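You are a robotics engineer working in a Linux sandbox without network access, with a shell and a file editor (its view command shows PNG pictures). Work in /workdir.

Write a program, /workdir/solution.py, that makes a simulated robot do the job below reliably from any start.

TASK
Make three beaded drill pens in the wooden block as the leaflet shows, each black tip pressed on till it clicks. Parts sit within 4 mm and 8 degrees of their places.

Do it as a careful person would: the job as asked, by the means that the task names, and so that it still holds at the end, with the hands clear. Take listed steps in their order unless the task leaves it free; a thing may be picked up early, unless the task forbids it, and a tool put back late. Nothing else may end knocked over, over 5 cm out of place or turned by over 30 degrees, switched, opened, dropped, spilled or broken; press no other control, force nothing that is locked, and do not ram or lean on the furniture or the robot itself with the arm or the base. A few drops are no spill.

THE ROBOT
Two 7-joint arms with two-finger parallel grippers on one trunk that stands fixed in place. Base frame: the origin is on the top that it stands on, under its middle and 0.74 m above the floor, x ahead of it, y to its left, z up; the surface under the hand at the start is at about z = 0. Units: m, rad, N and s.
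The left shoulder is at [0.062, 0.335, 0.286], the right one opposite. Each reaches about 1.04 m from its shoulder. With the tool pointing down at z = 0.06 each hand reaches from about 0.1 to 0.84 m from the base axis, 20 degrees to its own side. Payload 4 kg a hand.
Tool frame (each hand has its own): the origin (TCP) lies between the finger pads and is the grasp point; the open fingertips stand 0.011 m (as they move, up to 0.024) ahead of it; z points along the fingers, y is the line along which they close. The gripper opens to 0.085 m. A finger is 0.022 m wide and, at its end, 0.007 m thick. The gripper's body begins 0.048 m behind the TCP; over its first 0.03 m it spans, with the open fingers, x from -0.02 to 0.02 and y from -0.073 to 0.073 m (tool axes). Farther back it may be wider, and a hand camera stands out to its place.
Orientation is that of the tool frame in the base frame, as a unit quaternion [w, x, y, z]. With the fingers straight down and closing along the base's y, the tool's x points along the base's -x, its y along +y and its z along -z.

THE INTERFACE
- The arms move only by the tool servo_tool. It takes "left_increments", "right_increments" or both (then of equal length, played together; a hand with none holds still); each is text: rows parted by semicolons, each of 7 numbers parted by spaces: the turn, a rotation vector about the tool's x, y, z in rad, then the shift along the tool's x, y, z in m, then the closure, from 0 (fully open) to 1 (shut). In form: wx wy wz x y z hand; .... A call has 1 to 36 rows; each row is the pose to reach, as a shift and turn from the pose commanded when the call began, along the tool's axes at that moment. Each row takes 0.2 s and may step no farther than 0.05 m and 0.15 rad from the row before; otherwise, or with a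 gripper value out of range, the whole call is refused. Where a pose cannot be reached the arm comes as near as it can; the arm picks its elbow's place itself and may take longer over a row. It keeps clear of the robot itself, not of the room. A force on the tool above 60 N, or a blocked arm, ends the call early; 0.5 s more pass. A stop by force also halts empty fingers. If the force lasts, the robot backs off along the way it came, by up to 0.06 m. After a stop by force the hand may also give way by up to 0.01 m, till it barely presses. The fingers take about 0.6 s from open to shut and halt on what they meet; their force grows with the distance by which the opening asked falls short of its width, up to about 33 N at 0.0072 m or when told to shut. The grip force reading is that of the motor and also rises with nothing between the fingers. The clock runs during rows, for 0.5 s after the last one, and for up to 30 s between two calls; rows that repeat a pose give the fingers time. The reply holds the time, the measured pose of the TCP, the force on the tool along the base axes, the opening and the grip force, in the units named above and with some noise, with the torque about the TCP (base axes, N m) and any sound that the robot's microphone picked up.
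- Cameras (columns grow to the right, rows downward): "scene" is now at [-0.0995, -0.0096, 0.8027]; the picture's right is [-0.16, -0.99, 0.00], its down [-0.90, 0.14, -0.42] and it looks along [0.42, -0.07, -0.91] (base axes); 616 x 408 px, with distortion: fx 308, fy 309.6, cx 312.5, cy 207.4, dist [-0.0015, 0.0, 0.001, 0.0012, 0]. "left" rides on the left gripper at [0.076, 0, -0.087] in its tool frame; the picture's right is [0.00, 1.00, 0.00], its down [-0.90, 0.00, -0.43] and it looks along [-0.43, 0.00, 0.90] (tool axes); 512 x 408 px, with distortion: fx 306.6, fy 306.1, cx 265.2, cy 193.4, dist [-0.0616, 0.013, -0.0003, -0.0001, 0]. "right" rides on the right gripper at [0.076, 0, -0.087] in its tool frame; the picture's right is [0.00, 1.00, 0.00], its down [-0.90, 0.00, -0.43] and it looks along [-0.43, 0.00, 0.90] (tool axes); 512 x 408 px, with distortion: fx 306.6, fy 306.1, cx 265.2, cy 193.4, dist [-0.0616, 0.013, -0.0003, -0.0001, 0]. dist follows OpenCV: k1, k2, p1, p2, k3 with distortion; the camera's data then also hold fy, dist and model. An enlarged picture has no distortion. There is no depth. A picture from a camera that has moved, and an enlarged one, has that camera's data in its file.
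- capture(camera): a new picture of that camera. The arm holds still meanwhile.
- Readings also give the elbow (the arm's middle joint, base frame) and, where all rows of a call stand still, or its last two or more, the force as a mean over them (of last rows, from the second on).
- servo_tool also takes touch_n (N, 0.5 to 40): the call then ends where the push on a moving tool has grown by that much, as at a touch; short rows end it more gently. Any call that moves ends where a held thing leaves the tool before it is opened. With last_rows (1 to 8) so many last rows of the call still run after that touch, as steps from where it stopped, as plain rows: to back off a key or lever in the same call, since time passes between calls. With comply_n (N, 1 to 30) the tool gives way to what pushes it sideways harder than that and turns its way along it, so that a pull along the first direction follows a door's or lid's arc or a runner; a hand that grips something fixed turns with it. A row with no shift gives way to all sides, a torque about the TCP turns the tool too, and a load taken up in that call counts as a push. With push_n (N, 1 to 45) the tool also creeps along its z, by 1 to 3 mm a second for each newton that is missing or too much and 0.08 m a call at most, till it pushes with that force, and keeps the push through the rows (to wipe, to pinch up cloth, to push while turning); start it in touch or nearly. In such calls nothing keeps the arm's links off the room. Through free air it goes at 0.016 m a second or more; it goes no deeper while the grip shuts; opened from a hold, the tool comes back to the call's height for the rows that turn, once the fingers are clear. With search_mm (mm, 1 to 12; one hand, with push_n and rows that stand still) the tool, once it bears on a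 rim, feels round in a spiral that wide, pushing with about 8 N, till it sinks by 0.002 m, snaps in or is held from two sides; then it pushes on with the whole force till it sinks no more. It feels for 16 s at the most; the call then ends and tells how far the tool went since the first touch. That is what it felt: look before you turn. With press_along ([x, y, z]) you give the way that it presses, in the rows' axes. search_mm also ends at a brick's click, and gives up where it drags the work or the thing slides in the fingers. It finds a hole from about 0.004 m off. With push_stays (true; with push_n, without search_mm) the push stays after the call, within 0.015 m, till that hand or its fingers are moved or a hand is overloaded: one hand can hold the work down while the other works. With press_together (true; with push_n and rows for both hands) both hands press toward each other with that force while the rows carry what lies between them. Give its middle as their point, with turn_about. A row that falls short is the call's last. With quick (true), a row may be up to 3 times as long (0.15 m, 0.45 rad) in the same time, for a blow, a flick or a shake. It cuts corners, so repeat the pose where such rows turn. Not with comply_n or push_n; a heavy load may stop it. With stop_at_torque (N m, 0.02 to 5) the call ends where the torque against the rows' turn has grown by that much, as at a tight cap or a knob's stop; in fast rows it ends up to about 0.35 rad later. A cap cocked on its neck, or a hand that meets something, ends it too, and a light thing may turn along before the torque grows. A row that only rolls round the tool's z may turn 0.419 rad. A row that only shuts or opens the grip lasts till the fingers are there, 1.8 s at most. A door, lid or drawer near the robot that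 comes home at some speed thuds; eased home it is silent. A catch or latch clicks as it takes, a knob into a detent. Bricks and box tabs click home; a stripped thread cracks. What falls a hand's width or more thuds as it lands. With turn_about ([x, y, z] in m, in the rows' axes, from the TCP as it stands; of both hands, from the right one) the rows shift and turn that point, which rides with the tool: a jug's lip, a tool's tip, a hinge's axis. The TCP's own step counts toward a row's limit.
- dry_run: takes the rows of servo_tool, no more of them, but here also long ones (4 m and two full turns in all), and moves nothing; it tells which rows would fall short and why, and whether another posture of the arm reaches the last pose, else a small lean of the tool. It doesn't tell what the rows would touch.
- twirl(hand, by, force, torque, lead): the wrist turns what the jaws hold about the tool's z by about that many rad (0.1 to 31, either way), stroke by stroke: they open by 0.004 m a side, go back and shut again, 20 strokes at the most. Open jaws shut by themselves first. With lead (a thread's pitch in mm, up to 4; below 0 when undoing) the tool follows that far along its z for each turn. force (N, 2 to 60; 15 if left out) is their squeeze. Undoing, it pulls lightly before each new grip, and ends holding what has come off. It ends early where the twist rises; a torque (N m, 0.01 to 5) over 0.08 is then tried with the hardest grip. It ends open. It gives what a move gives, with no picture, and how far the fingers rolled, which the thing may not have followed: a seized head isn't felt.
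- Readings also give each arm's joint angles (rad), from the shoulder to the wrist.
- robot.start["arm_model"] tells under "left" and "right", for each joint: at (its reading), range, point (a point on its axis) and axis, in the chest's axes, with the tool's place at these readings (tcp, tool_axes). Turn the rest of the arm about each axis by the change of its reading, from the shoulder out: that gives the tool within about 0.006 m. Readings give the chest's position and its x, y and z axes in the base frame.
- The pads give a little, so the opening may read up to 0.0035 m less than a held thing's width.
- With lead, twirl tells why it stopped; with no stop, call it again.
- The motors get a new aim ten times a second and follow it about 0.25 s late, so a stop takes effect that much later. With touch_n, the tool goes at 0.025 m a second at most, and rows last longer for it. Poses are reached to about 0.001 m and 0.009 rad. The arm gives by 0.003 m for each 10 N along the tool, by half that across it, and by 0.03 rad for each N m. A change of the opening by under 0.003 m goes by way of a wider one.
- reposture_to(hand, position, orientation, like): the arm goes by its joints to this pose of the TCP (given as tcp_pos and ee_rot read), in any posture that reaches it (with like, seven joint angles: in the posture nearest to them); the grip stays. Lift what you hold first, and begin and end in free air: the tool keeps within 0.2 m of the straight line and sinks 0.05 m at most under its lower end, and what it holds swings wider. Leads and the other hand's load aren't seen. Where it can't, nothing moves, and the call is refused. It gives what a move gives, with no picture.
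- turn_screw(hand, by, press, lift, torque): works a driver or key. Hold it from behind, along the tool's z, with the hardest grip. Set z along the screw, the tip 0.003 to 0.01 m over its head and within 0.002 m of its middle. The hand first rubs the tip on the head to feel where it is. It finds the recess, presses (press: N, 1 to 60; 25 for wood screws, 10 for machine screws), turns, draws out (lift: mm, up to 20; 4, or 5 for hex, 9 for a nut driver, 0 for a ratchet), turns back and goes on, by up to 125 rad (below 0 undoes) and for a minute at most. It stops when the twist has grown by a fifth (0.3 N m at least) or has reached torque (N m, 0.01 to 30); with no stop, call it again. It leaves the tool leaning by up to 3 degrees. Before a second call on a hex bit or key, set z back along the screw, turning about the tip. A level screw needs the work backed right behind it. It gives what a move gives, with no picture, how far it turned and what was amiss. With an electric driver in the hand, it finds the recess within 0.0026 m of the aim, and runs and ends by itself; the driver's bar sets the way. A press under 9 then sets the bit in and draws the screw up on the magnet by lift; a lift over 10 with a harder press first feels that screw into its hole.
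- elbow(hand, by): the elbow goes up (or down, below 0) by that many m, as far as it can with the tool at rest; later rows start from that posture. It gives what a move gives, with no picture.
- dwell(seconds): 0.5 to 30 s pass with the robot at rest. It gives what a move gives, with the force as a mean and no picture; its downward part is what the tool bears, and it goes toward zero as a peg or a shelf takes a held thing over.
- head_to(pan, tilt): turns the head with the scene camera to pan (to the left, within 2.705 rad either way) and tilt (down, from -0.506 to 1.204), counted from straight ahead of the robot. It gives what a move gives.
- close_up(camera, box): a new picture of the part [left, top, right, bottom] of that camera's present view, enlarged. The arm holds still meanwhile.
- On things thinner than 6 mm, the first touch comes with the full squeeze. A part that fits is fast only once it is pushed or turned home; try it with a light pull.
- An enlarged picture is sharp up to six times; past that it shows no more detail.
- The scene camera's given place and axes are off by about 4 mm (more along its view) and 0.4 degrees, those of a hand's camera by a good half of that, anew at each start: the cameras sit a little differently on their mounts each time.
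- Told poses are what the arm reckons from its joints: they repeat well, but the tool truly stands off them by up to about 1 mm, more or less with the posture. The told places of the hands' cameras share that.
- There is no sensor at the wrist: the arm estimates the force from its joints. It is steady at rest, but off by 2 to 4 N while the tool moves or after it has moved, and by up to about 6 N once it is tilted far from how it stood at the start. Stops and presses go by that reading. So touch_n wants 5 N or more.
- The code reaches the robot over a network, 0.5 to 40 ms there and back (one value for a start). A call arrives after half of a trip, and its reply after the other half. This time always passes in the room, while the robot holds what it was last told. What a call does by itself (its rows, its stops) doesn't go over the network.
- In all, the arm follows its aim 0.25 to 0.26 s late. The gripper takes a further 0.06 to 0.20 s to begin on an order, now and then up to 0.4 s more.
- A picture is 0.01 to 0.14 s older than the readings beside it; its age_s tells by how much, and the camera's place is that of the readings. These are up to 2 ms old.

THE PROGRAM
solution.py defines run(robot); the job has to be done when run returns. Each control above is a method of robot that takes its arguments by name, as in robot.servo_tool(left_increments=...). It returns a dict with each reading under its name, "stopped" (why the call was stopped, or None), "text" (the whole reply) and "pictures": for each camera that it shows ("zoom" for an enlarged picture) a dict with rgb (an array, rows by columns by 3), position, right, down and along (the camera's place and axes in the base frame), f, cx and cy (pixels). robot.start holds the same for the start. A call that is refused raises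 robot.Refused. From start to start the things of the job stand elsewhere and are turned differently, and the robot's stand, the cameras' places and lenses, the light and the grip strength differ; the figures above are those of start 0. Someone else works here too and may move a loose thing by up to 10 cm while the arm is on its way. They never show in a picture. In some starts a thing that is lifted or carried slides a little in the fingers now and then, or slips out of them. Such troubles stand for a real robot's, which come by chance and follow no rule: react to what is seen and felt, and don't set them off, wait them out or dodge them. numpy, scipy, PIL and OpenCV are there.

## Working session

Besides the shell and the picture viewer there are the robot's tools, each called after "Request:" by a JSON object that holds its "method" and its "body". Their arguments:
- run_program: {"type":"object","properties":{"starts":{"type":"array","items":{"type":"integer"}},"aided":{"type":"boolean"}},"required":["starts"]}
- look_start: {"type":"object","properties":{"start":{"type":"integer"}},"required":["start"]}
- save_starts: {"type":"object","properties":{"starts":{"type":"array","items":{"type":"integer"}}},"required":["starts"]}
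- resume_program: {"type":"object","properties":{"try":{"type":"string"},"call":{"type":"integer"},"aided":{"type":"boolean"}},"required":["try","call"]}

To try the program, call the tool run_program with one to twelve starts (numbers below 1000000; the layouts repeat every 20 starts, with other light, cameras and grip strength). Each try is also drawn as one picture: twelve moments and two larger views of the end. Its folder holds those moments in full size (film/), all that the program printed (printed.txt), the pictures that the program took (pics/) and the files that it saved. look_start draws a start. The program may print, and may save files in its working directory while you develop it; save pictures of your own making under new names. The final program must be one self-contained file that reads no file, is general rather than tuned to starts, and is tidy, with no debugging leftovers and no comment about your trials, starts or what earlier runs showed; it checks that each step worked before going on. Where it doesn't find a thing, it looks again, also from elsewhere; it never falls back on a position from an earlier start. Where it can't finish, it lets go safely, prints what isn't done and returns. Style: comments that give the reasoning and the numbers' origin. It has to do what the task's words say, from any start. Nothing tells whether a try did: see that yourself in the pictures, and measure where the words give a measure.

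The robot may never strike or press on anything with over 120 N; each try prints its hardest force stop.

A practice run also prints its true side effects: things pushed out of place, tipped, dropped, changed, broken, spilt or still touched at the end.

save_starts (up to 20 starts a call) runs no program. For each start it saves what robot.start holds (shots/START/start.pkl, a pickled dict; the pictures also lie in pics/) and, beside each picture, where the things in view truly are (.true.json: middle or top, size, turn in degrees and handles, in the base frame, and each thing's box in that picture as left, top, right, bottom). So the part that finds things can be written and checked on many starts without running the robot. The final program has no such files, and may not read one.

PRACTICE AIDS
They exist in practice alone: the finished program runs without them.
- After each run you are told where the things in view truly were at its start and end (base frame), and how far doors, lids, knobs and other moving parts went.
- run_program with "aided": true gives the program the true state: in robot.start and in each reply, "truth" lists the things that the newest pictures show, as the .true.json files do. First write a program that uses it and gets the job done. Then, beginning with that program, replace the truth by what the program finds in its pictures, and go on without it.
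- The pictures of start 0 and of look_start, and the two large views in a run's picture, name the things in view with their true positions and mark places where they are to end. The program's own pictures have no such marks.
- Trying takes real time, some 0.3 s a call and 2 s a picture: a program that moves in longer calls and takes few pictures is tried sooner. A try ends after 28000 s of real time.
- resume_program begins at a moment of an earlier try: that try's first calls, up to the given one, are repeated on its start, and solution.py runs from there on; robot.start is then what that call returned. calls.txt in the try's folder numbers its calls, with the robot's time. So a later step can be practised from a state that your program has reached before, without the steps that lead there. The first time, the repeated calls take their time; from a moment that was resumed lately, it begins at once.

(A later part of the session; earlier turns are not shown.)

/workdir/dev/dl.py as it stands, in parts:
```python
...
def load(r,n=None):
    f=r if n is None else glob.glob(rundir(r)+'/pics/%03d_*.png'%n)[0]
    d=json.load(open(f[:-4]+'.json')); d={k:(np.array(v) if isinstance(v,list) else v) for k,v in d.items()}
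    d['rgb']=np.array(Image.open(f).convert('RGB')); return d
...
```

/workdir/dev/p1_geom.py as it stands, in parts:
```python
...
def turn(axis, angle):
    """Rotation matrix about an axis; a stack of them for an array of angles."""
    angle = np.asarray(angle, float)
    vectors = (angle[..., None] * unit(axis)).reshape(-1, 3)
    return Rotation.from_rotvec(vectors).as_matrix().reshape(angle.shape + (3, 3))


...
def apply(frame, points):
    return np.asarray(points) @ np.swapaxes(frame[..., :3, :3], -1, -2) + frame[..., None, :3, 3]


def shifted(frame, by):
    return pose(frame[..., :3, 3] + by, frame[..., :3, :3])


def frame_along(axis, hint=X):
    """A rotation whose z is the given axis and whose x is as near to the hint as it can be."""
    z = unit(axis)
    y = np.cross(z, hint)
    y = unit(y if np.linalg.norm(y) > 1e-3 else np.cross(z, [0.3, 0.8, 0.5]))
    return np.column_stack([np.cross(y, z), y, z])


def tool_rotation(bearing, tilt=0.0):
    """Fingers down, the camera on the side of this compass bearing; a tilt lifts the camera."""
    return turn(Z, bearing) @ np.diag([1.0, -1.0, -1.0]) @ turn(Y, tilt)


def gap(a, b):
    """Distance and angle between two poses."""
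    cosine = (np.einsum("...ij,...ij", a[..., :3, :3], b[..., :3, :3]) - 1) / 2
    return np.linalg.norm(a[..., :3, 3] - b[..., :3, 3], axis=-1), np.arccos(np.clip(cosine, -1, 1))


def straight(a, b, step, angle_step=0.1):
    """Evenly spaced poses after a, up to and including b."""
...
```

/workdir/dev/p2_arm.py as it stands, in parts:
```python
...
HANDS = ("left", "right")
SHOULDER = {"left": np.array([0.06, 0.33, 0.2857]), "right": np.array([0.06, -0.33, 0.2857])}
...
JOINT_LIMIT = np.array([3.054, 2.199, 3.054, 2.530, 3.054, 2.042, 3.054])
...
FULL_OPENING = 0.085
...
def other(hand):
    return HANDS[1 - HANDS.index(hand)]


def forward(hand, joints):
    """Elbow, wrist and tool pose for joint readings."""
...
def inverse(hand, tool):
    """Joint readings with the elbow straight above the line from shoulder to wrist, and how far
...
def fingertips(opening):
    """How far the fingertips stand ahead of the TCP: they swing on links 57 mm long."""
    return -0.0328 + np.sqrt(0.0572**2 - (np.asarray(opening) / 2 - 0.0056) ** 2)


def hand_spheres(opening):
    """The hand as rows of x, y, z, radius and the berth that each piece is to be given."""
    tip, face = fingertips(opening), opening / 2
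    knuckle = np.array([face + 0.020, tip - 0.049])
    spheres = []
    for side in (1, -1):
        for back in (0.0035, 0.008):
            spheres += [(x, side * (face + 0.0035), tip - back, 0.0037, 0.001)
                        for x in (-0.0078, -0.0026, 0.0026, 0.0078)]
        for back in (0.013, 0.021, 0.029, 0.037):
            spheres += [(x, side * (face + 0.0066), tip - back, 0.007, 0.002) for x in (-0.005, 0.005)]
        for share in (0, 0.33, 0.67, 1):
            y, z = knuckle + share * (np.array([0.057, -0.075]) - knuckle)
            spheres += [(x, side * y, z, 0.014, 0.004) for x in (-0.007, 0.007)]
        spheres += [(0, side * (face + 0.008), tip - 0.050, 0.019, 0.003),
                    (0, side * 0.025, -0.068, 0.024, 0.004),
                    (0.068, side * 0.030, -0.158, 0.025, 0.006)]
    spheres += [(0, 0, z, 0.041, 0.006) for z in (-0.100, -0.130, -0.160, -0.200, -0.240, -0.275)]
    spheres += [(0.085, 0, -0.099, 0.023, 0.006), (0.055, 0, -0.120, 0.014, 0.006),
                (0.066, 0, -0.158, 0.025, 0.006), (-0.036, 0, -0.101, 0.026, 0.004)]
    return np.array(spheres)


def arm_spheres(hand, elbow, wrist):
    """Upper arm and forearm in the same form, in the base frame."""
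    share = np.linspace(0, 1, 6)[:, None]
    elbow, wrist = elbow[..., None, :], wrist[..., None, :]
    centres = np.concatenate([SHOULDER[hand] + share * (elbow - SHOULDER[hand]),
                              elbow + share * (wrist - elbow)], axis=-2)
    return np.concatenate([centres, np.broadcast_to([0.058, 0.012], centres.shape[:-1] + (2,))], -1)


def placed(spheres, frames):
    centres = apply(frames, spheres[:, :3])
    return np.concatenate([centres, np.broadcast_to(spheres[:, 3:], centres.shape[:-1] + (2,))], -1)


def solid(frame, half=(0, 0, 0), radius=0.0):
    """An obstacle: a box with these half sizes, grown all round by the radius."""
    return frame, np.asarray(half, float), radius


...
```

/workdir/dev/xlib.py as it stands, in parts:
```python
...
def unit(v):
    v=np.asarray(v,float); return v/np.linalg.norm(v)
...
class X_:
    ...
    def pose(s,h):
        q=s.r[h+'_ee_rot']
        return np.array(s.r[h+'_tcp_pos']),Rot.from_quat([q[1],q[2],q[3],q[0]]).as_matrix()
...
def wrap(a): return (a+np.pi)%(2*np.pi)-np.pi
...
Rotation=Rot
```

View /tmp/a.png

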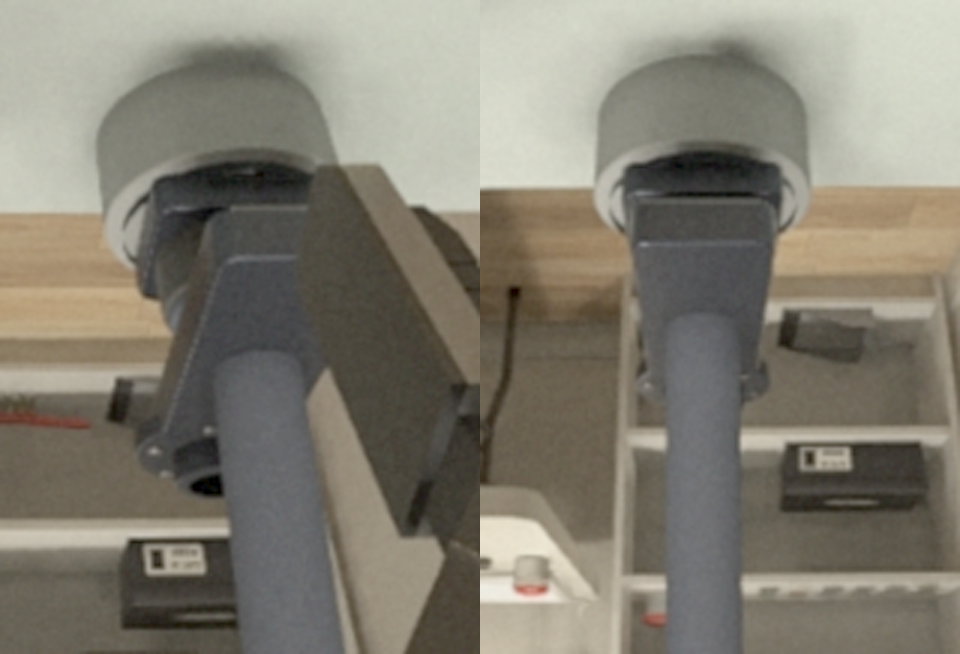

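```bash
cd /workdir; cat > dev/p0_head.py <<'EOF'
"""Make three beaded drill pens in the wooden block."""

from dataclasses import dataclass, field

import cv2
import numpy as np
from scipy.spatial.transform import Rotation
EOF
python3 - <<'EOF'
import re
s=open('/workdir/dev/p2_arm.py').read()
i=s.index('def solid(')
s=s[:i]+'''@dataclass
class Solid:
    """An obstacle: a box with these half sizes, or the upright cylinder that fits in it."""
    frame: np.ndarray
    half: np.ndarray
    is_round: bool = False

    def distance(self, points):
        local = np.abs((points - self.frame[:3, 3]) @ self.frame[:3, :3])
        if self.is_round:
            outside = np.stack([np.hypot(local[..., 0], local[..., 1]), local[..., 2]], -1) - self.half[1:]
        else:
            outside = local - self.half
        return np.linalg.norm(np.maximum(outside, 0), axis=-1)


def box(frame, low, high):
    low, high = np.asarray(low, float), np.asarray(high, float)
    return Solid(frame @ pose((low + high) / 2), (high - low) / 2)


def cylinder(start, end, radius):
    start, end = np.asarray(start, float), np.asarray(end, float)
    half = np.array([radius, radius, np.linalg.norm(end - start) / 2])
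    return Solid(pose((start + end) / 2, frame_along(end - start)), half, True)


def arm_solids(hand, joints):
    """A resting arm as an obstacle; its shoulder is wider than the column that carries it."""
    elbow, wrist, tool = forward(hand, joints)
    upper, fore = unit(elbow - SHOULDER[hand]), unit(wrist - elbow)
    return [cylinder(SHOULDER[hand] - 0.05 * upper, elbow + 0.05 * upper, 0.062),
            cylinder(elbow - 0.05 * fore, wrist + 0.05 * fore, 0.058),
            box(tool, [-0.06, -0.08, -0.36], [0.11, 0.08, 0.025])]


# The columns under the shoulders, and the head's pole with its foot and bracket.
TRUNK = [cylinder(top * [1, 1, 0], top + 0.045 * Z, 0.048) for top in SHOULDER.values()] + [
    cylinder([0, 0, 0], [0, 0, 0.045], 0.051),
    box(np.eye(4), [-0.10, -0.03, 0.04], [0.074, 0.03, 0.11]),
    cylinder([0, 0, 0.1], [-0.12, 0, 0.75], 0.03),
    box(np.eye(4), [-0.20, -0.08, 0.72], [-0.04, 0.08, 0.9])]


def clearance(spheres, solids, enough=0.03):
    """For each set of spheres, the least room that is left beyond their berths."""
    centres, reach = spheres[..., :3], spheres[..., 3] + spheres[..., 4]
    room = np.full(spheres.shape[:-2], enough)
    if room.size:
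        low, high = centres.reshape(-1, 3).min(0), centres.reshape(-1, 3).max(0)
        within = np.linalg.norm(high - low) / 2 + reach.max() + enough
        for solid in solids:
            if solid.distance((low + high) / 2) < within:
                room = np.minimum(room, np.min(solid.distance(centres) - reach, axis=-1))
    return room


def follow(hand, joints, path):
    """The joint readings along a path of tool poses. The arm picks its elbow's place by turning its
    joints as little as it can, so the pseudo-inverse foretells it."""
    nudges, course = np.vstack([np.zeros(7), 1e-5 * np.eye(7)]), []
    for target in path:
        for _ in range(2):
            poses = np.concatenate([forward(hand, joints + nudges)[2], target[None]])
            turns = Rotation.from_matrix(poses[1:, :3, :3] @ poses[0, :3, :3].T).as_rotvec()
            steps = np.hstack([poses[1:, :3, 3] - poses[0, :3, 3], turns])
            jacobian = steps[:7].T / 1e-5
            joints = joints + jacobian.T @ np.linalg.solve(jacobian @ jacobian.T + 1e-5 * np.eye(6), steps[7])
        course.append(joints)
    return np.array(course)
'''
s=s.replace('''    """Upper arm and forearm in the same form, in the base frame."""
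    share = np.linspace(0, 1, 6)[:, None]
    elbow, wrist = elbow[..., None, :], wrist[..., None, :]
    centres = np.concatenate([SHOULDER[hand] + share * (elbow - SHOULDER[hand]),
                              elbow + share * (wrist - elbow)], axis=-2)
    return np.concatenate([centres, np.broadcast_to([0.058, 0.012], centres.shape[:-1] + (2,))], -1)''','''    """Upper arm and forearm in the same form, in the base frame."""
    share = np.linspace(0, 1, 6)[:, None]
    elbow, wrist = elbow[..., None, :], wrist[..., None, :]
    centres = np.concatenate([SHOULDER[hand] + share[2:] * (elbow - SHOULDER[hand]),
                              elbow + share[1:] * (wrist - elbow)], axis=-2)
    return np.concatenate([centres, np.broadcast_to([0.055, 0.010], centres.shape[:-1] + (2,))], -1)''')
open('/workdir/dev/p2_arm.py','w').write(s)
EOF
cat > dev/p4_kit.py <<'EOF'


# ------------------------------------------------------------------------------------------------
# The kit. All sizes were measured in enlarged pictures. A part's frame sits in its middle, with z
# along its axis, pointing up when the part is in its place.
# ------------------------------------------------------------------------------------------------

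def lathe(profile, facets):
    """The corners of a turned body, from (height, radius) pairs in mm."""
    around = np.arange(facets) * 2 * np.pi / facets
    return np.array([(r * np.cos(a), r * np.sin(a), z) for z, r in profile for a in around]) / 1000


@dataclass(eq=False)
class Shape:
    kind: str
    pieces: list       # convex bodies, as their corners
    length: float
    width: float       # across the stretch that the fingers hold
    hold_at: float     # where that stretch is, along the axis
    period: float      # the turn about the axis after which it looks the same; 0 if it is round
    reversible: bool   # whether both ends are alike

    def __post_init__(self):
        self.corners = np.vstack(self.pieces)
        self.radius = np.hypot(self.corners[:, 0], self.corners[:, 1]).max()

    def solids(self, frame):
        return [cylinder(*apply(frame, np.outer([piece[:, 2].min(), piece[:, 2].max()], Z)),
                         np.hypot(piece[:, 0], piece[:, 1]).max()) for piece in self.pieces]

    def spheres(self, frame):
        heights = np.linspace(-0.5, 0.5, 5) * max(self.length - 2 * self.radius, 0)
        return placed(np.array([(0, 0, z, self.radius, 0.003) for z in heights]), frame)


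BARREL = Shape("barrel", [lathe([(-60.5, 1.15), (-53.5, 1.15)], 16),                    # brass nib
                          lathe([(-53.5, 2), (-45.5, 5), (10.5, 5)], 24),               # body
                          lathe([(-29.5, 7.5), (-25.5, 7.5)], 24),                      # collar
                          lathe([(10.5, 1.5), (58.5, 1.5), (60.5, 0.7)], 16)],          # rod
               0.121, 0.010, -0.0115, 0, False)
GRIP = Shape("grip", [lathe([(-17, 8), (-14, 9), (14, 9), (17, 8)], 32)], 0.034, 0.018, 0.009, 0, True)
TALL_BEAD = Shape("bead", [lathe([(-7.5, 5.5), (-4.5, 8.6), (4.5, 8.6), (7.5, 5.5)], 12)],
                  0.015, 0.017, 0, np.pi / 6, True)
WIDE_BEAD = Shape("bead", [lathe([(-6.5, 7.15), (-4, 9.5), (4, 9.5), (6.5, 7.15)], 8)],
                  0.013, 0.019, 0, np.pi / 4, True)
BLADE = np.array([(x, y, z) for x in (-2, 2) for y in (-5.5, 5.5) for z in (4, 12)]) / 1000
TIP = Shape("tip", [lathe([(-12, 7), (4, 7)], 32), BLADE], 0.024, 0.014, -0.003, np.pi, False)
COLLAR_AT = -0.0295

# The leaflet's steps 2 to 7, each for the left, the middle and the right pen.
STEPS = [("silver",) * 3, ("lilac",) * 3, ("red", "green", "purple"), ("orange", "teal", "pink"),
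         ("yellow", "blue", "white"), ("black",) * 3]
SHAPE_OF = {colour: shape for step, shape in
            zip(STEPS, (BARREL, GRIP, TALL_BEAD, WIDE_BEAD, TALL_BEAD, TIP)) for colour in step}


@dataclass(eq=False)
class Part:
    colour: str
    frame: np.ndarray

    @property
    def shape(self):
        return SHAPE_OF[self.colour]

    @property
    def position(self):
        return self.frame[:3, 3]

    @property
    def axis(self):
        return self.frame[:3, 2]

    @property
    def name(self):
        return f"{self.colour} {self.shape.kind}"


# The bench's frame lies on the table under the block's middle hole, with y along the row of holes.
BOARD_TOP, BLOCK_TOP, HOLE_PITCH = 0.009, 0.054, 0.065
BOARD = ([-0.100, -0.395, 0], [0.160, 0.400, BOARD_TOP])
BLOCK = ([-0.052, -0.104, 0], [0.026, 0.104, BLOCK_TOP])
TRAY = ([-0.135, 0.436, 0], [0.43, 0.70, 0.062])
WALL_Y, BACK_WALL_X, TABLE_FRONT_X = -0.570, 0.44, -0.375
RACK_SLOTS = (0.160, 0.220, 0.280)


@dataclass
class Bench:
    """Everything that stands on the table."""
    frame: np.ndarray
    leaflet: np.ndarray                                     # middle of its foot, z up its face
    loose: list = field(default_factory=list)
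    pens: list = field(default_factory=lambda: [[], [], []])

    def point(self, *local):
        return apply(self.frame, [local])[0]

    def local(self, points):
        return (np.asarray(points) - self.frame[:3, 3]) @ self.frame[:3, :3]

    def hole(self, pen):
        return self.point(0, (1 - pen) * HOLE_PITCH, BLOCK_TOP)

    def floor(self, point):
        """The height of what a loose part stands on there."""
        at = self.local(point)[:2]
        for low, high in (BLOCK, BOARD):
            if np.all(at > low[:2]) and np.all(at < high[:2]):
                return high[2]
        return 0.0

    def fixtures(self):
        solids = [box(self.frame, *corners) for corners in (
            BOARD, BLOCK, TRAY, ([-1, -1, -0.2], [1, 1.5, 0]), ([-1, -1, 0], [1, WALL_Y, 2]),
            ([BACK_WALL_X, -1, 0], [1, 1.5, 2]), ([-0.11, 0.47, 0], [0.43, 1.2, 0.11]))]
        solids.append(box(self.leaflet, [0, -0.215, 0], [0.05, 0.215, 0.30]))
        for x in (-0.035, 0.008):       # the rack's rails, with two cheeks at each slot
            solids.append(box(self.frame, [x - 0.004, 0.140, 0], [x + 0.004, 0.300, 0.029]))
            solids += [box(self.frame, [x - 0.004, y - 0.0093, 0], [x + 0.004, y + 0.0093, 0.0345])
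                       for y in RACK_SLOTS]
        for x in (-0.052, 0.008, 0.068):
            solids.append(cylinder(self.point(x, 0.360, 0), self.point(x, 0.360, 0.026), 0.004))
        for x in (-0.060, -0.002, 0.056):
            solids += [cylinder(self.point(x, y, 0), self.point(x, y, 0.015), 0.002)
                       for y in (-0.160, -0.220, -0.280, -0.340)]
        return solids

    def solids(self, without=None):
        parts = [part for part in self.loose + sum(self.pens, []) if part is not without]
        return self.fixtures() + [solid for part in parts for solid in part.shape.solids(part.frame)]
EOF
cat > dev/p5_motion.py <<'EOF'


# ------------------------------------------------------------------------------------------------
# Moving the arms
# ------------------------------------------------------------------------------------------------

class Trouble(Exception):
    """A step didn't work. The job lets go of what it holds, looks again and has another try."""


# A row may step 0.05 m and 0.15 rad; a call may have 36 rows.
ROW_STEP, ROW_TURN, CALL_ROWS = 0.046, 0.138, 36
# Resting places: high enough for the other arm to work below and to leave the head's view free.
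REST = {hand: pose(SHOULDER[hand] * [0, 0.95, 0] + [0.40, 0, 0.42], tool_rotation(0)) for hand in HANDS}


class Arms:
    """The robot's readings, and moves that keep clear of the bench."""

    def __init__(self, robot):
        self.robot, self.reply, self.bench = robot, robot.start, None
        self.asked = {hand: FULL_OPENING for hand in HANDS}
        self.load = None        # the part in the working hand
        self.hold = None        # its pose in the tool's frame

    def call(self, control, **arguments):
        try:
            reply = getattr(self.robot, control)(**arguments)
        except self.robot.Refused as refusal:
            raise Trouble(f"{control} was refused: {refusal}") from None
        if "left_tcp_pos" in reply:
            self.reply = reply
        return reply

    def tool(self, hand):
        w, x, y, z = self.reply[hand + "_ee_rot"]
        return pose(self.reply[hand + "_tcp_pos"], Rotation.from_quat([x, y, z, w]).as_matrix())

    def joints(self, hand):
        return np.array(self.reply[hand + "_joint angles"])

    def opening(self, hand):
        return self.reply[hand + "_gripper_width"]

    def force(self, hand):
        return np.array(self.reply[hand + "_wrist_force"])

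    def rows(self, hand, path):
        steps = np.linalg.inv(self.tool(hand)) @ path
        closure = np.clip(1 - self.asked[hand] / FULL_OPENING, 0, 1)
        table = np.column_stack([Rotation.from_matrix(steps[:, :3, :3]).as_rotvec(), steps[:, :3, 3],
                                 np.full(len(steps), closure)])
        return {hand + "_increments": ";".join(" ".join(f"{v:.5f}" for v in row) for row in table)}

    def play(self, hand, path, **options):
        """Run through the poses; tell why the robot stopped early, if it did."""
        for piece in np.array_split(path, -(-len(path) // CALL_ROWS)):
            if gap(self.tool(hand), piece[0])[0] > 0.0495 or gap(self.tool(hand), piece[0])[1] > 0.1485:
                return "the arm fell short"
            reply = self.call("servo_tool", **self.rows(hand, piece), **options)
            if reply["stopped"]:
                return reply["stopped"]
        return None

    def line(self, hand, goal, step=0.02, **options):
        return self.play(hand, straight(self.tool(hand), goal, step), **options)

    def set_opening(self, hand, opening):
        """One row that only works the fingers lasts till they are there."""
        self.asked[hand] = opening
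        self.call("servo_tool", **{hand + "_increments":
                                   f"0 0 0 0 0 0 {np.clip(1 - opening / FULL_OPENING, 0, 1):.4f}"})

    def obstacles(self, hand, without=None, resting=False):
        """All that this arm must not touch; the other arm as it stands, or as it will rest."""
        idle = other(hand)
        joints = inverse(idle, REST[idle])[0] if resting else self.joints(idle)
        return TRUNK + arm_solids(idle, joints) + (self.bench.solids(without) if self.bench else [])

    def room(self, hand, tools, joints, spheres, solids):
        """The clearance of hand and arm at each of these poses."""
        elbow, wrist, _ = forward(hand, joints)
        return np.minimum(clearance(placed(spheres, tools), solids),
                          clearance(arm_spheres(hand, elbow, wrist), solids))

    def outline(self, hand):
        spheres = hand_spheres(self.opening(hand) if self.load else self.asked[hand])
        return np.vstack([spheres, self.load.shape.spheres(self.hold)]) if self.load else spheres

    def arc(self, hand, start, goal):
        """The tool's path if the joints turn evenly. It goes round the arm's own column and takes the
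        wrist the way round that its range allows."""
        first, last = inverse(hand, start)[0], inverse(hand, goal)[0]
        first[6] = self.joints(hand)[6] + wrap(first[6] - self.joints(hand)[6])
        for count in range(2, 200):
            joints = np.linspace(first, last, count)
            path = forward(hand, joints)[2]
            distance, angle = gap(path[1:], path[:-1])
            if distance.max() < ROW_STEP and angle.max() < ROW_TURN:
                break
        return path[1:], joints[1:]

    def route(self, hand, goal):
        """Up, across and down, at the lowest height that leaves room."""
        start, spheres, solids = self.tool(hand), self.outline(hand), self.obstacles(hand)
        best = None
        for height in (0, 0.07, 0.10, 0.14, 0.18, 0.22, 0.27, 0.33, 0.40):
            ends = [shifted(end, Z * max(height - end[2, 3], 0)) for end in (start, goal)]
            if inverse(hand, ends[1])[1] < -0.05:
                continue
            across, joints = self.arc(hand, *ends)
            # The arm follows late and so cuts corners: the middle of a long way needs more room.
            away = np.minimum(gap(across, start)[0], gap(across, goal)[0])
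            fine = np.concatenate([straight(a, b, 0.015) for a, b in zip([ends[0], *across], across)])
            away = np.minimum(gap(fine, start)[0], gap(fine, goal)[0])
            room = np.min(self.room(hand, fine, inverse(hand, fine)[0], spheres, solids)
                          - np.minimum(0.2 * away, 0.018))
            up, down = (straight(a, b, 0.035) if gap(a, b)[0] > 0 else np.empty((0, 4, 4))
                        for a, b in ((start, ends[0]), (ends[1], goal)))
            if best is None or room > best[0] + 0.002:
                best = room, up, across, down
            if room > 0:
                break
        if best is None or best[0] < -0.012:
            raise Trouble(f"the {hand} arm finds no free way")
        return best[1:]

    def travel(self, hand, goal):
        """Move through free air. Rows are quick, but let the elbow wander; where it would wander far
        or come near the wall, the arm crosses by its joints instead, which also rights the elbow."""
        up, across, down = self.route(hand, goal)
        path = np.concatenate([up, across, down])
        course = follow(hand, self.joints(hand), path)
        elbows, wrists, _ = forward(hand, course)
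        strays = np.linalg.norm(elbows - forward(hand, inverse(hand, path)[0])[0], axis=-1)
        if (strays[-1] < 0.10 and np.all(np.abs(course) < JOINT_LIMIT - 0.02)
                and clearance(arm_spheres(hand, elbows, wrists), self.obstacles(hand)).min() > 0):
            stopped = self.play(hand, path)
        else:
            stopped = self.play(hand, up) if len(up) else None
            stopped = stopped or self.call(
                "reposture_to", hand=hand, position=across[-1, :3, 3].tolist(),
                orientation=Rotation.from_matrix(across[-1, :3, :3]).as_quat()[[3, 0, 1, 2]].tolist(),
                like=inverse(hand, across[-1])[0].tolist())["stopped"]
            stopped = stopped or (self.play(hand, down) if len(down) else None)
        distance, angle = gap(self.tool(hand), goal)
        if stopped or distance > 0.01 or angle > 0.05:
            raise Trouble(f"the {hand} arm didn't arrive: {stopped or 'it fell short'}")

    def rest(self, hand):
        if gap(self.tool(hand), REST[hand])[0] > 0.02:
            self.travel(hand, REST[hand])
EOF
cat > dev/p6_plan.py <<'EOF'


# ------------------------------------------------------------------------------------------------
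# Choosing a hand, a hold and a way to put the part down
# ------------------------------------------------------------------------------------------------

FINGER_GAP = 0.005      # between each open pad and the part; vision and arm err by under 2 mm
TURNED_OVER = pose(rotation=np.diag([1.0, -1.0, -1.0]))


@dataclass
class Plan:
    hand: str
    pick: np.ndarray        # tool pose at which the fingers shut
    target: np.ndarray      # where the part is to go
    purpose: str            # "fit" it to its pen, or set it down for a better hold: "stand" or "lay"


def tilt_of(tools):
    return np.arccos(np.clip(-tools[..., 2, 2], -1, 1))


def standoff(tools, shape):
    """Drawn back along the fingers till they are clear of the part."""
    return shifted(tools, -tools[..., :3, 2] * (0.045 if shape is TIP else 0.035))


def holds(part):
    """Tool poses that take the part by its sides, from above, and what each of them costs. The spin
    is that of the closing line about the part's axis, the slant that of the fingers against it."""
    shape = part.shape
    upright = abs(part.axis[2]) > 0.99
    if upright and shape.kind == "bead":     # on two flats
        spins = np.arange(shape.period / 2, 2 * np.pi, shape.period) + np.pi / 2
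        frame = part.frame
    else:
        spins = np.radians(np.arange(0, 360, 15 if upright else 10))
        frame = pose(part.position, frame_along(part.axis, Z))
    slants = np.radians(np.arange(-180, 180, 5 if shape is BARREL else 15))
    rotations = (frame[:3, :3] @ turn(Z, spins)[:, None] @ TURNED_OVER[:3, :3] @ turn(Y, slants)).reshape(-1, 3, 3)
    roll = np.abs(np.arcsin(rotations[:, 2, 1].clip(-1, 1)))
    keep = (tilt_of(rotations) < np.radians(56)) & (roll < np.radians(41 if shape is BARREL else 21))
    rotations, roll = rotations[keep], roll[keep]
    along = shape.hold_at if upright or shape is not GRIP else 0
    tools, costs = [], []
    # Where on the pads the part lies. A slanted finger reaches lower with its corner than with its middle.
    for across, depth, cost in ((0, 0.005, 0), (0, 0.0035, 0.3), (0.0055, 0.004, 0.5), (-0.0055, 0.004, 0.5)):
        on_pad = np.array([across, 0, fingertips(shape.width) - depth])
        for slide in ((0, 0.002, 0.004, 0.007) if shape is BARREL else (0,)):
            tools.append(pose(part.position + (along + slide) * part.axis - rotations @ on_pad, rotations))
            costs.append(cost + 40 * slide + 2 * roll + (0 if shape is BARREL else 2 * tilt_of(rotations)))
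    tools, costs = np.concatenate(tools), np.concatenate(costs)
    if shape is BARREL:     # the pads must shut on the body, beside the collar
        keep = clearance(placed(hand_spheres(shape.width), tools), [shape.solids(part.frame)[2]]) > 0
        tools, costs = tools[keep], costs[keep]
    return tools, costs


def pose_costs(arms, hand, stages, spheres, solids):
    """The cost of working at each of many tool poses, given as stacks for each stage of the move;
    infinite if one is out of reach or touches something."""
    solved = [inverse(hand, tools) for tools in stages]
    spare = np.min([s for _, s in solved], axis=0)
    room = np.where(spare > 0, 0.006, -1.0)
    for tools, (joints, _) in zip(stages, solved):
        alive = room > 0
        room[alive] = np.minimum(room[alive], arms.room(hand, tools[alive], joints[alive], spheres, solids))
    costs = np.where(room > 0, 2 * (1 - room / 0.006) ** 2 + 4 * np.maximum(0.25 - spare, 0), np.inf)
    return costs, solved[0][0]


def pick_costs(arms, hand, part, tools):
    back = standoff(tools, part.shape)
    stages = [tools, (tools + back) / 2, back]
    solids = arms.obstacles(hand, part, resting=True)
    costs, joints = pose_costs(arms, hand, stages, hand_spheres(part.shape.width + 2 * FINGER_GAP), solids)
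    return costs + 0.25 * np.abs(joints - inverse(hand, arms.tool(hand))[0]).max(-1), joints


def place_costs(arms, hand, part, hold, targets, purpose):
    tools = targets @ np.linalg.inv(hold)
    rise = ROD_TOP + 0.03 + part.shape.length / 2 - targets[:, 2:3, 3] if purpose == "fit" else 0.04
    if part.shape is BARREL:
        rise = 0.05
    stages = [shifted(tools, Z * rise * share) for share in (0, 0.5, 1)]
    stages.append(standoff(tools, part.shape) if part.shape is BARREL or purpose != "fit" else stages[-1])
    solids = arms.obstacles(hand, part, resting=True)
    tilt = tilt_of(tools)
    costs, joints = np.full(len(tools), np.inf), np.zeros((len(tools), 7))
    if purpose == "fit" and part.shape is not BARREL:
        # The camera must see the rod from the side, under the part: it may be lowered, not lifted.
        allowed = (tilt < np.radians(32)) & (tools[:, 2, 0] < 0.1)
    else:
        allowed = tilt < np.radians(81 if purpose == "fit" else 62)
    if allowed.any():
        costs[allowed], joints[allowed] = pose_costs(
            arms, hand, [stage[allowed] for stage in stages], hand_spheres(part.shape.width + 0.008), solids)
    return costs + 1.5 * tilt, joints


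def best_plan(arms, part, targets, purpose, hands=HANDS):
    """The cheapest hold that also lets the part be put at one of the targets, or None."""
    tools, hold_costs = holds(part)
    options = []
    for hand in hands:
        costs, joints = pick_costs(arms, hand, part, tools)
        costs = costs + hold_costs + 0.5 * (gap(arms.tool(hand), REST[hand])[0] < 0.02)
        options += [(costs[i], hand, tools[i], joints[i]) for i in np.flatnonzero(np.isfinite(costs))]
    best, least = None, np.inf
    for cost, hand, tool, joints in sorted(options, key=lambda option: option[0]):
        if cost >= least:
            break
        costs, there = place_costs(arms, hand, part, np.linalg.inv(tool) @ part.frame, targets, purpose)
        costs = cost + costs + 0.25 * np.abs(there - joints).max(-1)
        if costs.min() < least:
            best, least = Plan(hand, tool, targets[costs.argmin()], purpose), costs.min()
    return best


def variants(shape, frame):
    """All the poses in which the part looks as it does in this one."""
    spins = np.arange(0, 2 * np.pi - 1e-6, shape.period or np.radians(15))
    frames = frame @ pose(rotation=turn(Z, spins))
    return np.concatenate([frames, frames @ TURNED_OVER]) if shape.reversible else frames


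ROD_TOP = BLOCK_TOP - COLLAR_AT + BARREL.length / 2


def seat(bench, pen, shape):
    """The place of the next part on this pen, turned as the leaflet's view from above has it."""
    if shape is BARREL:
        height = -COLLAR_AT
    else:
        height = 0.004 + sum(part.shape.length for part in bench.pens[pen][1:]) + shape.length / 2
    return pose(bench.hole(pen) + height * Z, bench.frame[:3, :3])
EOF
cat > dev/off.py <<'EOF'
# offline stand-in for the robot, to exercise the planner on the true layouts
import json,pickle,time
for f in ('p0_head','p1_geom','p2_arm','p3_view','p4_kit','p5_motion','p6_plan'): exec(open(f'/workdir/dev/{f}.py').read())
np.set_printoptions(precision=3, suppress=True, linewidth=160)
class Fake:
    Refused=KeyError
    def __init__(s,n): s.start=pickle.load(open(f'/workdir/shots/{n}/start.pkl','rb'))
def setq(arms,h,T):
    r=dict(arms.reply); r[h+'_tcp_pos']=T[:3,3]; r[h+'_ee_rot']=Rotation.from_matrix(T[:3,:3]).as_quat()[[3,0,1,2]]; r[h+'_joint angles']=inverse(h,T)[0]; arms.reply=r
def truth_parts(things):
    out=[]
    for t in things:
        c=t['name'].split()[0]
        if c not in SHAPE_OF: continue
        if c=='silver': R=frame_along(-X) if t['tilt']>45 else np.eye(3)
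        elif t['tilt'] in (0,180): R=turn(Z,np.radians(t['yaw']))
        else: R=frame_along(np.sin(np.radians(t['tilt']))*Y+np.cos(np.radians(t['tilt']))*Z)
        out.append(Part(c,pose(t['centre'],R)))
    return out
def world(n):
    things=json.load(open(f'/workdir/shots/{n}/pics/000_scene.true.json'))['things']
    b=things[0]['centre']; F=pose([b[0]+0.029,b[1]-0.280,0])
    arms=Arms(Fake(n)); arms.bench=Bench(F,F@pose([0.225,0.03,0],turn(Y,0.6)),truth_parts(things))
    for h in HANDS: setq(arms,h,REST[h])
    return arms
EOF
cat > /tmp/t.py <<'EOF'
exec(open('/workdir/dev/off.py').read())
for n in range(20):
    arms=world(n); b=arms.bench; t0=time.time(); out=[]
    for step in STEPS:
        for pen in (2,1,0):
            c=step[pen]; sh=SHAPE_OF[c]; ps=[p for p in b.loose if p.colour==c]
            if ps:
                p=min(ps,key=lambda p:p.position[1]); pl=best_plan(arms,p,variants(sh,seat(b,pen,sh)),'fit')
                if pl is None: out.append(f'NO {c} {(p.position*1000).round()} {p.axis[2]:.1f}')
                elif sh is BARREL or tilt_of(pl.pick)>0.01:
                    T=pl.target@np.linalg.inv(p.frame)@pl.pick
                    out.append(f'{c[:3]} {pl.hand[0]} t{np.degrees(tilt_of(pl.pick)):.0f}/{np.degrees(tilt_of(T)):.0f}'+(f' r{np.degrees(np.arcsin(pl.pick[2,1])):.0f} c{np.sign(T[2,0]):.0f} az{np.degrees(np.arctan2(-T[1,2],-T[0,2])):.0f}' if sh is BARREL else ''))
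                b.loose.remove(p)
            b.pens[pen].append(Part(c,seat(b,pen,sh)))
    print(n,'%.0fs'%(time.time()-t0),'; '.join(out),flush=True)
EOF
timeout 550 python3 /tmp/t.py
```

```text
0 32s sil r t35/55 r0 c-1 az-28; sil r t25/65 r0 c-1 az152; sil r t27/65 r-10 c-1 az157; lil r t15/15; lil l t15/15; lil l t15/15; pur l t30/30; gre r t30/30; red r t30/30; bla r t15/15
1 31s sil r t30/60 r0 c-1 az-13; sil r t35/55 r0 c-1 az-13; sil r t31/60 r-10 c-1 az-23; lil l t15/15; lil l t15/15; NO lilac [371. 363.  17.] 0.7; pur r t30/30; gre r t30/30; red l t30/30; pin l t15/15; whi l t15/15; blu r t15/15; yel r t15/15
2 21s NO silver [236. 305.  34.] -0.0; NO silver [236. 365.  34.] -0.0; NO silver [236. 425.  34.] -0.0; lil l t15/15; lil l t15/15; lil l t15/15; pur l t30/30; gre r t30/30; red l t30/30; pin r t15/15; bla l t15/15
3 32s sil r t35/55 r0 c-1 az-28; sil r t35/55 r0 c-1 az-28; sil r t25/65 r0 c-1 az152; lil l t15/15; lil l t15/15; NO lilac [468. 362.  14.] 0.5; NO purple [ 203. -136.    8.] 0.0; gre r t30/30; red r t30/30; pin r t15/15; NO white [ 205. -201.    8.] 1.0
4 21s sil r t20/70 r0 c-1 az152; sil r t36/60 r-20 c-1 az-33; NO silver [286. 375.  34.] -0.0; lil r t15/15; lil l t15/15; lil l t15/15; NO purple [ 192. -137.    8.] 0.0; gre r t30/30; red r t30/30; tea r t15/15; yel l t15/15
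5 31s sil r t35/55 r0 c-1 az-28; sil r t25/65 r0 c-1 az-28; sil r t27/65 r-10 c-1 az157; lil l t15/15; lil l t15/15; lil l t15/15; pur l t30/30; NO green [206. -28.   8.] 1.0; red r t30/30; NO teal [ 207. -234.    9.] 0.5; ora l t15/15; NO blue [ 213. -420.    8.] 0.0; yel r t15/15
6 17s NO silver [236. 305.  34.] -0.0; NO silver [236. 365.  34.] -0.0; NO silver [236. 425.  34.] -0.0; lil l t15/15; lil l t15/15; pur r t30/30; gre r t30/30; red r t30/30; pin l t15/15; bla l t15/15
7 19s sil r t30/60 r0 c-1 az-28; sil r t31/60 r-10 c-1 az-23; sil r t36/60 r20 c1 az-18; lil l t30/30; lil l t15/15; lil l t30/30; pur r t30/30; gre l t30/30; red r t15/15
8 20s sil r t35/55 r0 c-1 az-28; sil r t25/65 r0 c-1 az-28; sil r t27/65 r-10 c-1 az157; NO lilac [495. 110.   8.] 0.0; lil l t30/30; lil l t30/30; pur r t30/30; gre r t30/30; red r t30/30
9 23s sil r t35/55 r0 c-1 az-28; sil r t25/65 r0 c-1 az-28; sil r t27/65 r-10 c-1 az157; lil r t15/15; lil r t15/15; NO lilac [336. 412.  16.] 0.6; pur r t30/30; gre l t30/30; red r t30/30
10 21s sil r t35/55 r0 c-1 az-28; sil r t25/65 r0 c-1 az-28; sil r t27/65 r-10 c-1 az157; lil r t15/15; lil l t15/15; lil l t15/15; pur l t15/15; gre l t30/30; red l t30/30; pin r t15/15; yel r t15/15
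11 27s sil r t30/60 r0 c-1 az-28; sil r t31/60 r-10 c-1 az-23; sil r t32/65 r-20 c-1 az-33; lil r t15/15; lil l t15/15; lil l t30/30; pur r t30/30; gre r t30/30; red r t30/30; pin r t15/15; yel l t15/15
12 13s NO silver [286. 305.  34.] -0.0; NO silver [286. 365.  34.] -0.0; NO silver [286. 425.  34.] -0.0; lil l t15/15; lil l t15/15; NO lilac [459. 562.  14.] 0.4; pur r t30/30; gre l t30/30; red l t30/30; NO teal [200. -23.   9.] 0.0; ora r t15/15
13 15s sil r t20/70 r0 c-1 az152; sil r t36/60 r-20 c-1 az-33; NO silver [286. 375.  34.] -0.0; lil r t15/15; NO lilac [421. 513.  17.] 0.7; pur l t30/30; gre r t30/30; NO red [485.  32.   8.] 1.0; NO blue [175.  52.   8.] 0.0
14 22s sil r t20/70 r0 c-1 az152; sil r t36/60 r-20 c-1 az-33; NO silver [287. 374.  34.] -0.0; lil l t15/15; lil l t15/15; lil l t15/15; pur l t30/30; gre r t30/30; red r t30/30; pin r t15/15; whi r t15/15
15 17s NO silver [237. 304.  34.] -0.0; NO silver [237. 364.  34.] -0.0; NO silver [237. 424.  34.] -0.0; lil l t15/15; lil l t15/15; pur r t30/30; gre r t30/30; red l t15/15; pin r t15/15; tea r t15/15; yel l t15/15
16 31s sil r t35/55 r0 c-1 az-28; sil r t31/60 r-10 c-1 az-23; sil r t27/65 r-10 c-1 az157; lil r t15/15; lil r t15/15; lil l t15/15; pur r t30/30; gre r t15/15; ora r t15/15; NO white [ 207. -270.    8.] 1.0
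17 22s sil r t35/55 r0 c-1 az-28; sil r t25/65 r0 c-1 az-28; sil r t27/65 r-10 c-1 az157; lil r t15/15; lil l t30/30; NO lilac [396. 412.  14.] 0.4; pur r t30/30; gre r t30/30; red r t30/30; pin r t15/15; tea l t15/15; whi r t15/15; blu r t15/15; yel r t15/15; bla l t15/15
18 22s sil r t27/65 r-10 c-1 az-38; sil r t32/65 r-20 c-1 az-33; NO silver [237. 374.  34.] -0.0; lil r t15/15; lil l t15/15; lil l t15/15; pur r t30/30; gre r t30/30; red r t30/30; blu l t15/15; bla r t15/15
19 19s sil r t31/60 r-10 c-1 az-23; sil r t36/60 r-20 c-1 az-33; NO silver [286. 375.  34.] -0.0; lil r t15/15; lil l t15/15; lil l t30/30; pur r t30/30; gre r t30/30; red r t15/30; bla l t15/15
```

```bash
cd /workdir; python3 - <<'EOF'
s=open('/workdir/dev/p2_arm.py').read()
old=s[s.index("        spheres += [(0, side * (face + 0.008)"):s.index("    spheres += [(0, 0, z, 0.041")]
new='''        for y, z in ((face + 0.010, tip - 0.048), (face / 2 + 0.015, -0.045), (0.022, -0.060), (0.006, -0.058)):
            spheres += [(x, side * y, z, 0.010, 0.002) for x in (-0.010, 0.010)]
        spheres += [(0, side * 0.022, -0.080, 0.025, 0.004), (0.068, side * 0.030, -0.158, 0.025, 0.006)]
'''
open('/workdir/dev/p2_arm.py','w').write(s.replace(old,new))
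EOF
cat > dev/p6_plan.py <<'EOF'


# ------------------------------------------------------------------------------------------------
# Choosing a hand, a hold and a way to put the part down
# ------------------------------------------------------------------------------------------------

FINGER_GAP = 0.005      # between each open pad and the part; vision and arm err by under 2 mm
ROD_TOP = BLOCK_TOP - COLLAR_AT + BARREL.length / 2
# What a held part is carried to: its pen, or a free spot where it is set down for a better hold.
FIT, STAND, LAY = "fit", "stand", "lay"


@dataclass
class Plan:
    hand: str
    pick: np.ndarray        # tool pose at which the fingers shut
    purpose: str
    spots: np.ndarray       # poses to choose from for the part


def tilt_of(tools):
    return np.arccos(np.clip(-tools[..., 2, 2], -1, 1))


def standoff(tools, by=0.035):
    """Drawn back along the fingers till they are clear of the part."""
    return shifted(tools, -by * tools[..., :3, 2])


def holds(part):
    """Tool poses that take the part by its sides, from above, and what each of them costs. The spin
    is that of the closing line about the part's axis, the slant that of the fingers against it."""
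    shape, upright = part.shape, abs(part.axis[2]) > 0.99
    frame = part.frame[:3, :3] if upright else frame_along(part.axis, Z)
    spins = np.radians(np.arange(0, 360, 7.5 if upright else 10))
    slants = np.radians(np.arange(-180, 180, 5 if shape is BARREL else 15))
    spins, slants = (grid.ravel() for grid in np.meshgrid(spins, slants))
    rotations = frame @ tool_rotation(spins, slants)
    roll = np.abs(np.arcsin(rotations[:, 2, 1].clip(-1, 1)))
    keep = (tilt_of(rotations) < np.radians(56)) & (roll < np.radians(41 if shape is BARREL else 21))
    turn_costs = 2 * roll + (0 if shape is BARREL else 2 * tilt_of(rotations))
    if upright and shape.kind == "bead":     # it sits firmest on two flats
        turn_costs += 0.8 * np.abs(wrap(spins + np.pi / 2 - shape.period / 2, shape.period)) / shape.period
    rotations, turn_costs = rotations[keep], turn_costs[keep]
    along = shape.hold_at if upright or shape is not GRIP else 0
    tools, costs = [], []
    # Where on the pads the part lies. Off their middle, a finger clears the board's edge, and a slanted
    # finger the table.
    for across, depth, cost in ((0, 0.005, 0), (0.005, 0.0045, 0.5), (-0.005, 0.0045, 0.5),
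                                (0.007, 0.003, 1.2), (-0.007, 0.003, 1.2)):
        on_pad = np.array([across, 0, fingertips(shape.width) - depth])
        for slide in ((0, 0.003, 0.007) if shape is BARREL else (0,)):
            tools.append(pose(part.position + (along + slide) * part.axis - rotations @ on_pad, rotations))
            costs.append(cost + 40 * slide + turn_costs)
    tools, costs = np.concatenate(tools), np.concatenate(costs)
    if shape is BARREL:     # the pads must shut on the body, beside the collar
        keep = clearance(placed(hand_spheres(shape.width), tools), [shape.solids(part.frame)[2]]) > 0
        tools, costs = tools[keep], costs[keep]
    return tools, costs


def variants(shape, frame):
    """All the poses in which the part looks as it does in this one."""
    frames = frame @ pose(rotation=turn(Z, np.arange(0, 2 * np.pi - 1e-6, shape.period or np.radians(15))))
    return np.concatenate([frames, frames @ pose(rotation=turn(X, np.pi))]) if shape.reversible else frames


def seat(bench, pen, shape):
    """The place of the next part on this pen, turned as the leaflet's view from above has it."""
    if shape is BARREL:
        height = -COLLAR_AT
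    else:
        height = 0.004 + sum(part.shape.length for part in bench.pens[pen][1:]) + shape.length / 2
    return pose(bench.hole(pen) + height * Z, bench.frame[:3, :3])


def settings(shape, hold, spots, purpose):
    """Tool poses that put a part, held in this way, at the spots, and which of them are of use."""
    if purpose == LAY:      # whichever side of it is up, the closing line is to be level
        hold = pose(hold[:3, 3], frame_along(hold[:3, 2], -Z))
    tools = spots @ np.linalg.inv(hold)
    tilt = tilt_of(tools)
    if purpose != FIT:
        return tools[tilt < np.radians(62)]
    if shape is BARREL:
        return tools[tilt < np.radians(86)]
    # The camera must see the rod from the side, under the part: it may be lowered but hardly lifted.
    return tools[(tilt < np.radians(32)) & (tools[:, 2, 0] < 0.2)]


def pose_costs(arms, hand, stages, spheres, solids):
    """The cost of working at each of many tool poses, given as stacks for each stage of the move;
    infinite if one is out of reach or touches something."""
    solved = [inverse(hand, tools) for tools in stages]
    spare = np.min([spare for _, spare in solved], axis=0)
    room = np.where(spare > 0, 0.005, -1.0)
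    for tools, (joints, _) in zip(stages, solved):
        alive = room > 0
        room[alive] = np.minimum(room[alive], arms.room(hand, tools[alive], joints[alive], spheres, solids))
    costs = np.where(room > 0, 2 * (1 - room / 0.005) ** 2 + 4 * np.maximum(0.2 - spare, 0), np.inf)
    return costs, solved[0][0]


def pick_costs(arms, hand, part, tools):
    stages = [tools, standoff(tools, 0.015), standoff(tools), shifted(tools, 0.04 * Z)]
    solids = arms.obstacles(hand, part, resting=True)
    costs, joints = pose_costs(arms, hand, stages, hand_spheres(part.shape.width + 2 * FINGER_GAP), solids)
    return costs + 0.25 * np.abs(joints - inverse(hand, arms.tool(hand))[0]).max(-1), joints


def place_costs(arms, hand, part, tools, purpose, joints_before):
    threaded = purpose == FIT and part.shape is not BARREL
    rise = ROD_TOP + 0.06 - tools[:, 2:3, 3] + part.shape.length / 2 if threaded else 0.05
    stages = [shifted(tools, Z * rise * share) for share in (0, 0.5, 1)] + [standoff(tools)]
    solids = arms.obstacles(hand, part, resting=True)
    costs, joints = pose_costs(arms, hand, stages, hand_spheres(part.shape.width + 0.008), solids)
    return costs + 1.5 * tilt_of(tools) + 0.25 * np.abs(joints - joints_before).max(-1)


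def best_plan(arms, part, spots, purpose):
    """The cheapest hold that also lets the part be put at one of the spots, or None."""
    tools, hold_costs = holds(part)
    ways = [settings(part.shape, np.linalg.inv(tool) @ part.frame, spots, purpose) for tool in tools]
    useful = np.flatnonzero([len(way) for way in ways])
    options = []
    for hand in HANDS if len(useful) else ():
        costs, joints = pick_costs(arms, hand, part, tools[useful])
        costs += hold_costs[useful] + 0.5 * (gap(arms.tool(hand), REST[hand])[0] < 0.02)
        options += [(cost + 1.5 * tilt_of(ways[i]).min(), cost, hand, i, at)
                    for cost, i, at in zip(costs, useful, joints) if np.isfinite(cost)]
    best, least = None, np.inf
    for bound, cost, hand, i, joints in sorted(options, key=lambda option: option[0]):
        if bound + 0.3 >= least:
            break
        total = cost + place_costs(arms, hand, part, ways[i], purpose, joints).min()
        if total < least:
            best, least = Plan(hand, tools[i], purpose, spots), total
    return best
EOF
cat > /tmp/t2.py <<'EOF'
exec(open('/workdir/dev/off.py').read())
for n in (2,12,18,4):
  arms=world(n); b=arms.bench
  for p in sorted([p for p in b.loose if p.colour=='silver'],key=lambda p:p.position[1]):
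    tools,c=holds(p); ax=np.einsum('nji,j->ni',tools[:,:3,:3],p.axis); th=np.round(np.degrees(np.arcsin(-ax[:,2]))).astype(int); cam=np.sign(ax[:,0]).astype(int); roll=np.round(np.degrees(np.arcsin(tools[:,2,1]/np.maximum(1e-6,1))))
    for h in HANDS:
        pc,_=pick_costs(arms,h,p,tools); ok=np.isfinite(pc)
        print(n,p.position[:2],h[0],{int(k):(int(th[ok&(cam==k)].max()) if (ok&(cam==k)).any() else None) for k in (1,-1)},end=' | ')
    print()
  for pen in range(3):
    for h in HANDS:
      res={}
      for k in (1,-1):
        for t in range(0,50,5):
            i=np.flatnonzero((th==t)&(cam==k))
            w=np.concatenate([settings(BARREL,np.linalg.inv(tools[j])@p.frame,variants(BARREL,seat(b,pen,BARREL)),FIT) for j in i[:: max(1,len(i)//12)]])
            if len(w) and np.isfinite(place_costs(arms,h,p,w,FIT,np.zeros(7))).any(): res[k]=t; break
      print('   place',pen,h[0],res,end=' | ')
    print()
EOF
timeout 550 python3 /tmp/t2.py
```

```text
2 [0.236 0.305] l {1: -10, -1: -10} | 2 [0.236 0.305] r {1: 5, -1: 10} | 
2 [0.236 0.365] l {1: 0, -1: 0} | 2 [0.236 0.365] r {1: 5, -1: 10} | 
2 [0.236 0.425] l {1: 5, -1: 5} | 2 [0.236 0.425] r {1: 5, -1: 5} | 
   place 0 l {-1: 20} |    place 0 r {1: 15, -1: 20} | 
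   place 1 l {-1: 20} |    place 1 r {1: 25, -1: 20} | 
   place 2 l {-1: 20} |    place 2 r {1: 5, -1: 20} | 
12 [0.286 0.305] l {1: 0, -1: 0} | 12 [0.286 0.305] r {1: 20, -1: 20} | 
12 [0.286 0.365] l {1: 5, -1: 5} | 12 [0.286 0.365] r {1: 25, -1: 25} | 
12 [0.286 0.425] l {1: -5, -1: -5} | 12 [0.286 0.425] r {1: 15, -1: 15} | 
   place 0 l {-1: 20} |    place 0 r {1: 10, -1: 20} | 
   place 1 l {-1: 20} |    place 1 r {1: 15, -1: 20} | 
   place 2 l {-1: 20} |    place 2 r {1: 15, -1: 20} | 
18 [0.237 0.254] l {1: -5, -1: -5} | 18 [0.237 0.254] r {1: 25, -1: 30} | 
18 [0.237 0.314] l {1: 0, -1: 0} | 18 [0.237 0.314] r {1: 25, -1: 25} | 
18 [0.237 0.374] l {1: 5, -1: 5} | 18 [0.237 0.374] r {1: 5, -1: 10} | 
   place 0 l {-1: 20} |    place 0 r {1: 20, -1: 20} | 
   place 1 l {-1: 20} |    place 1 r {1: 25, -1: 20} | 
   place 2 l {-1: 20} |    place 2 r {1: 40, -1: 20} | 
4 [0.286 0.255] l {1: 0, -1: 0} | 4 [0.286 0.255] r {1: 35, -1: 35} | 
4 [0.286 0.315] l {1: 5, -1: 5} | 4 [0.286 0.315] r {1: 35, -1: 30} | 
4 [0.286 0.375] l {1: 5, -1: 5} | 4 [0.286 0.375] r {1: 25, -1: 25} | 
   place 0 l {-1: 20} |    place 0 r {1: 15, -1: 20} | 
   place 1 l {-1: 20} |    place 1 r {1: 20, -1: 20} | 
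   place 2 l {1: 45, -1: 20} |    place 2 r {1: 5, -1: 15} | 
```

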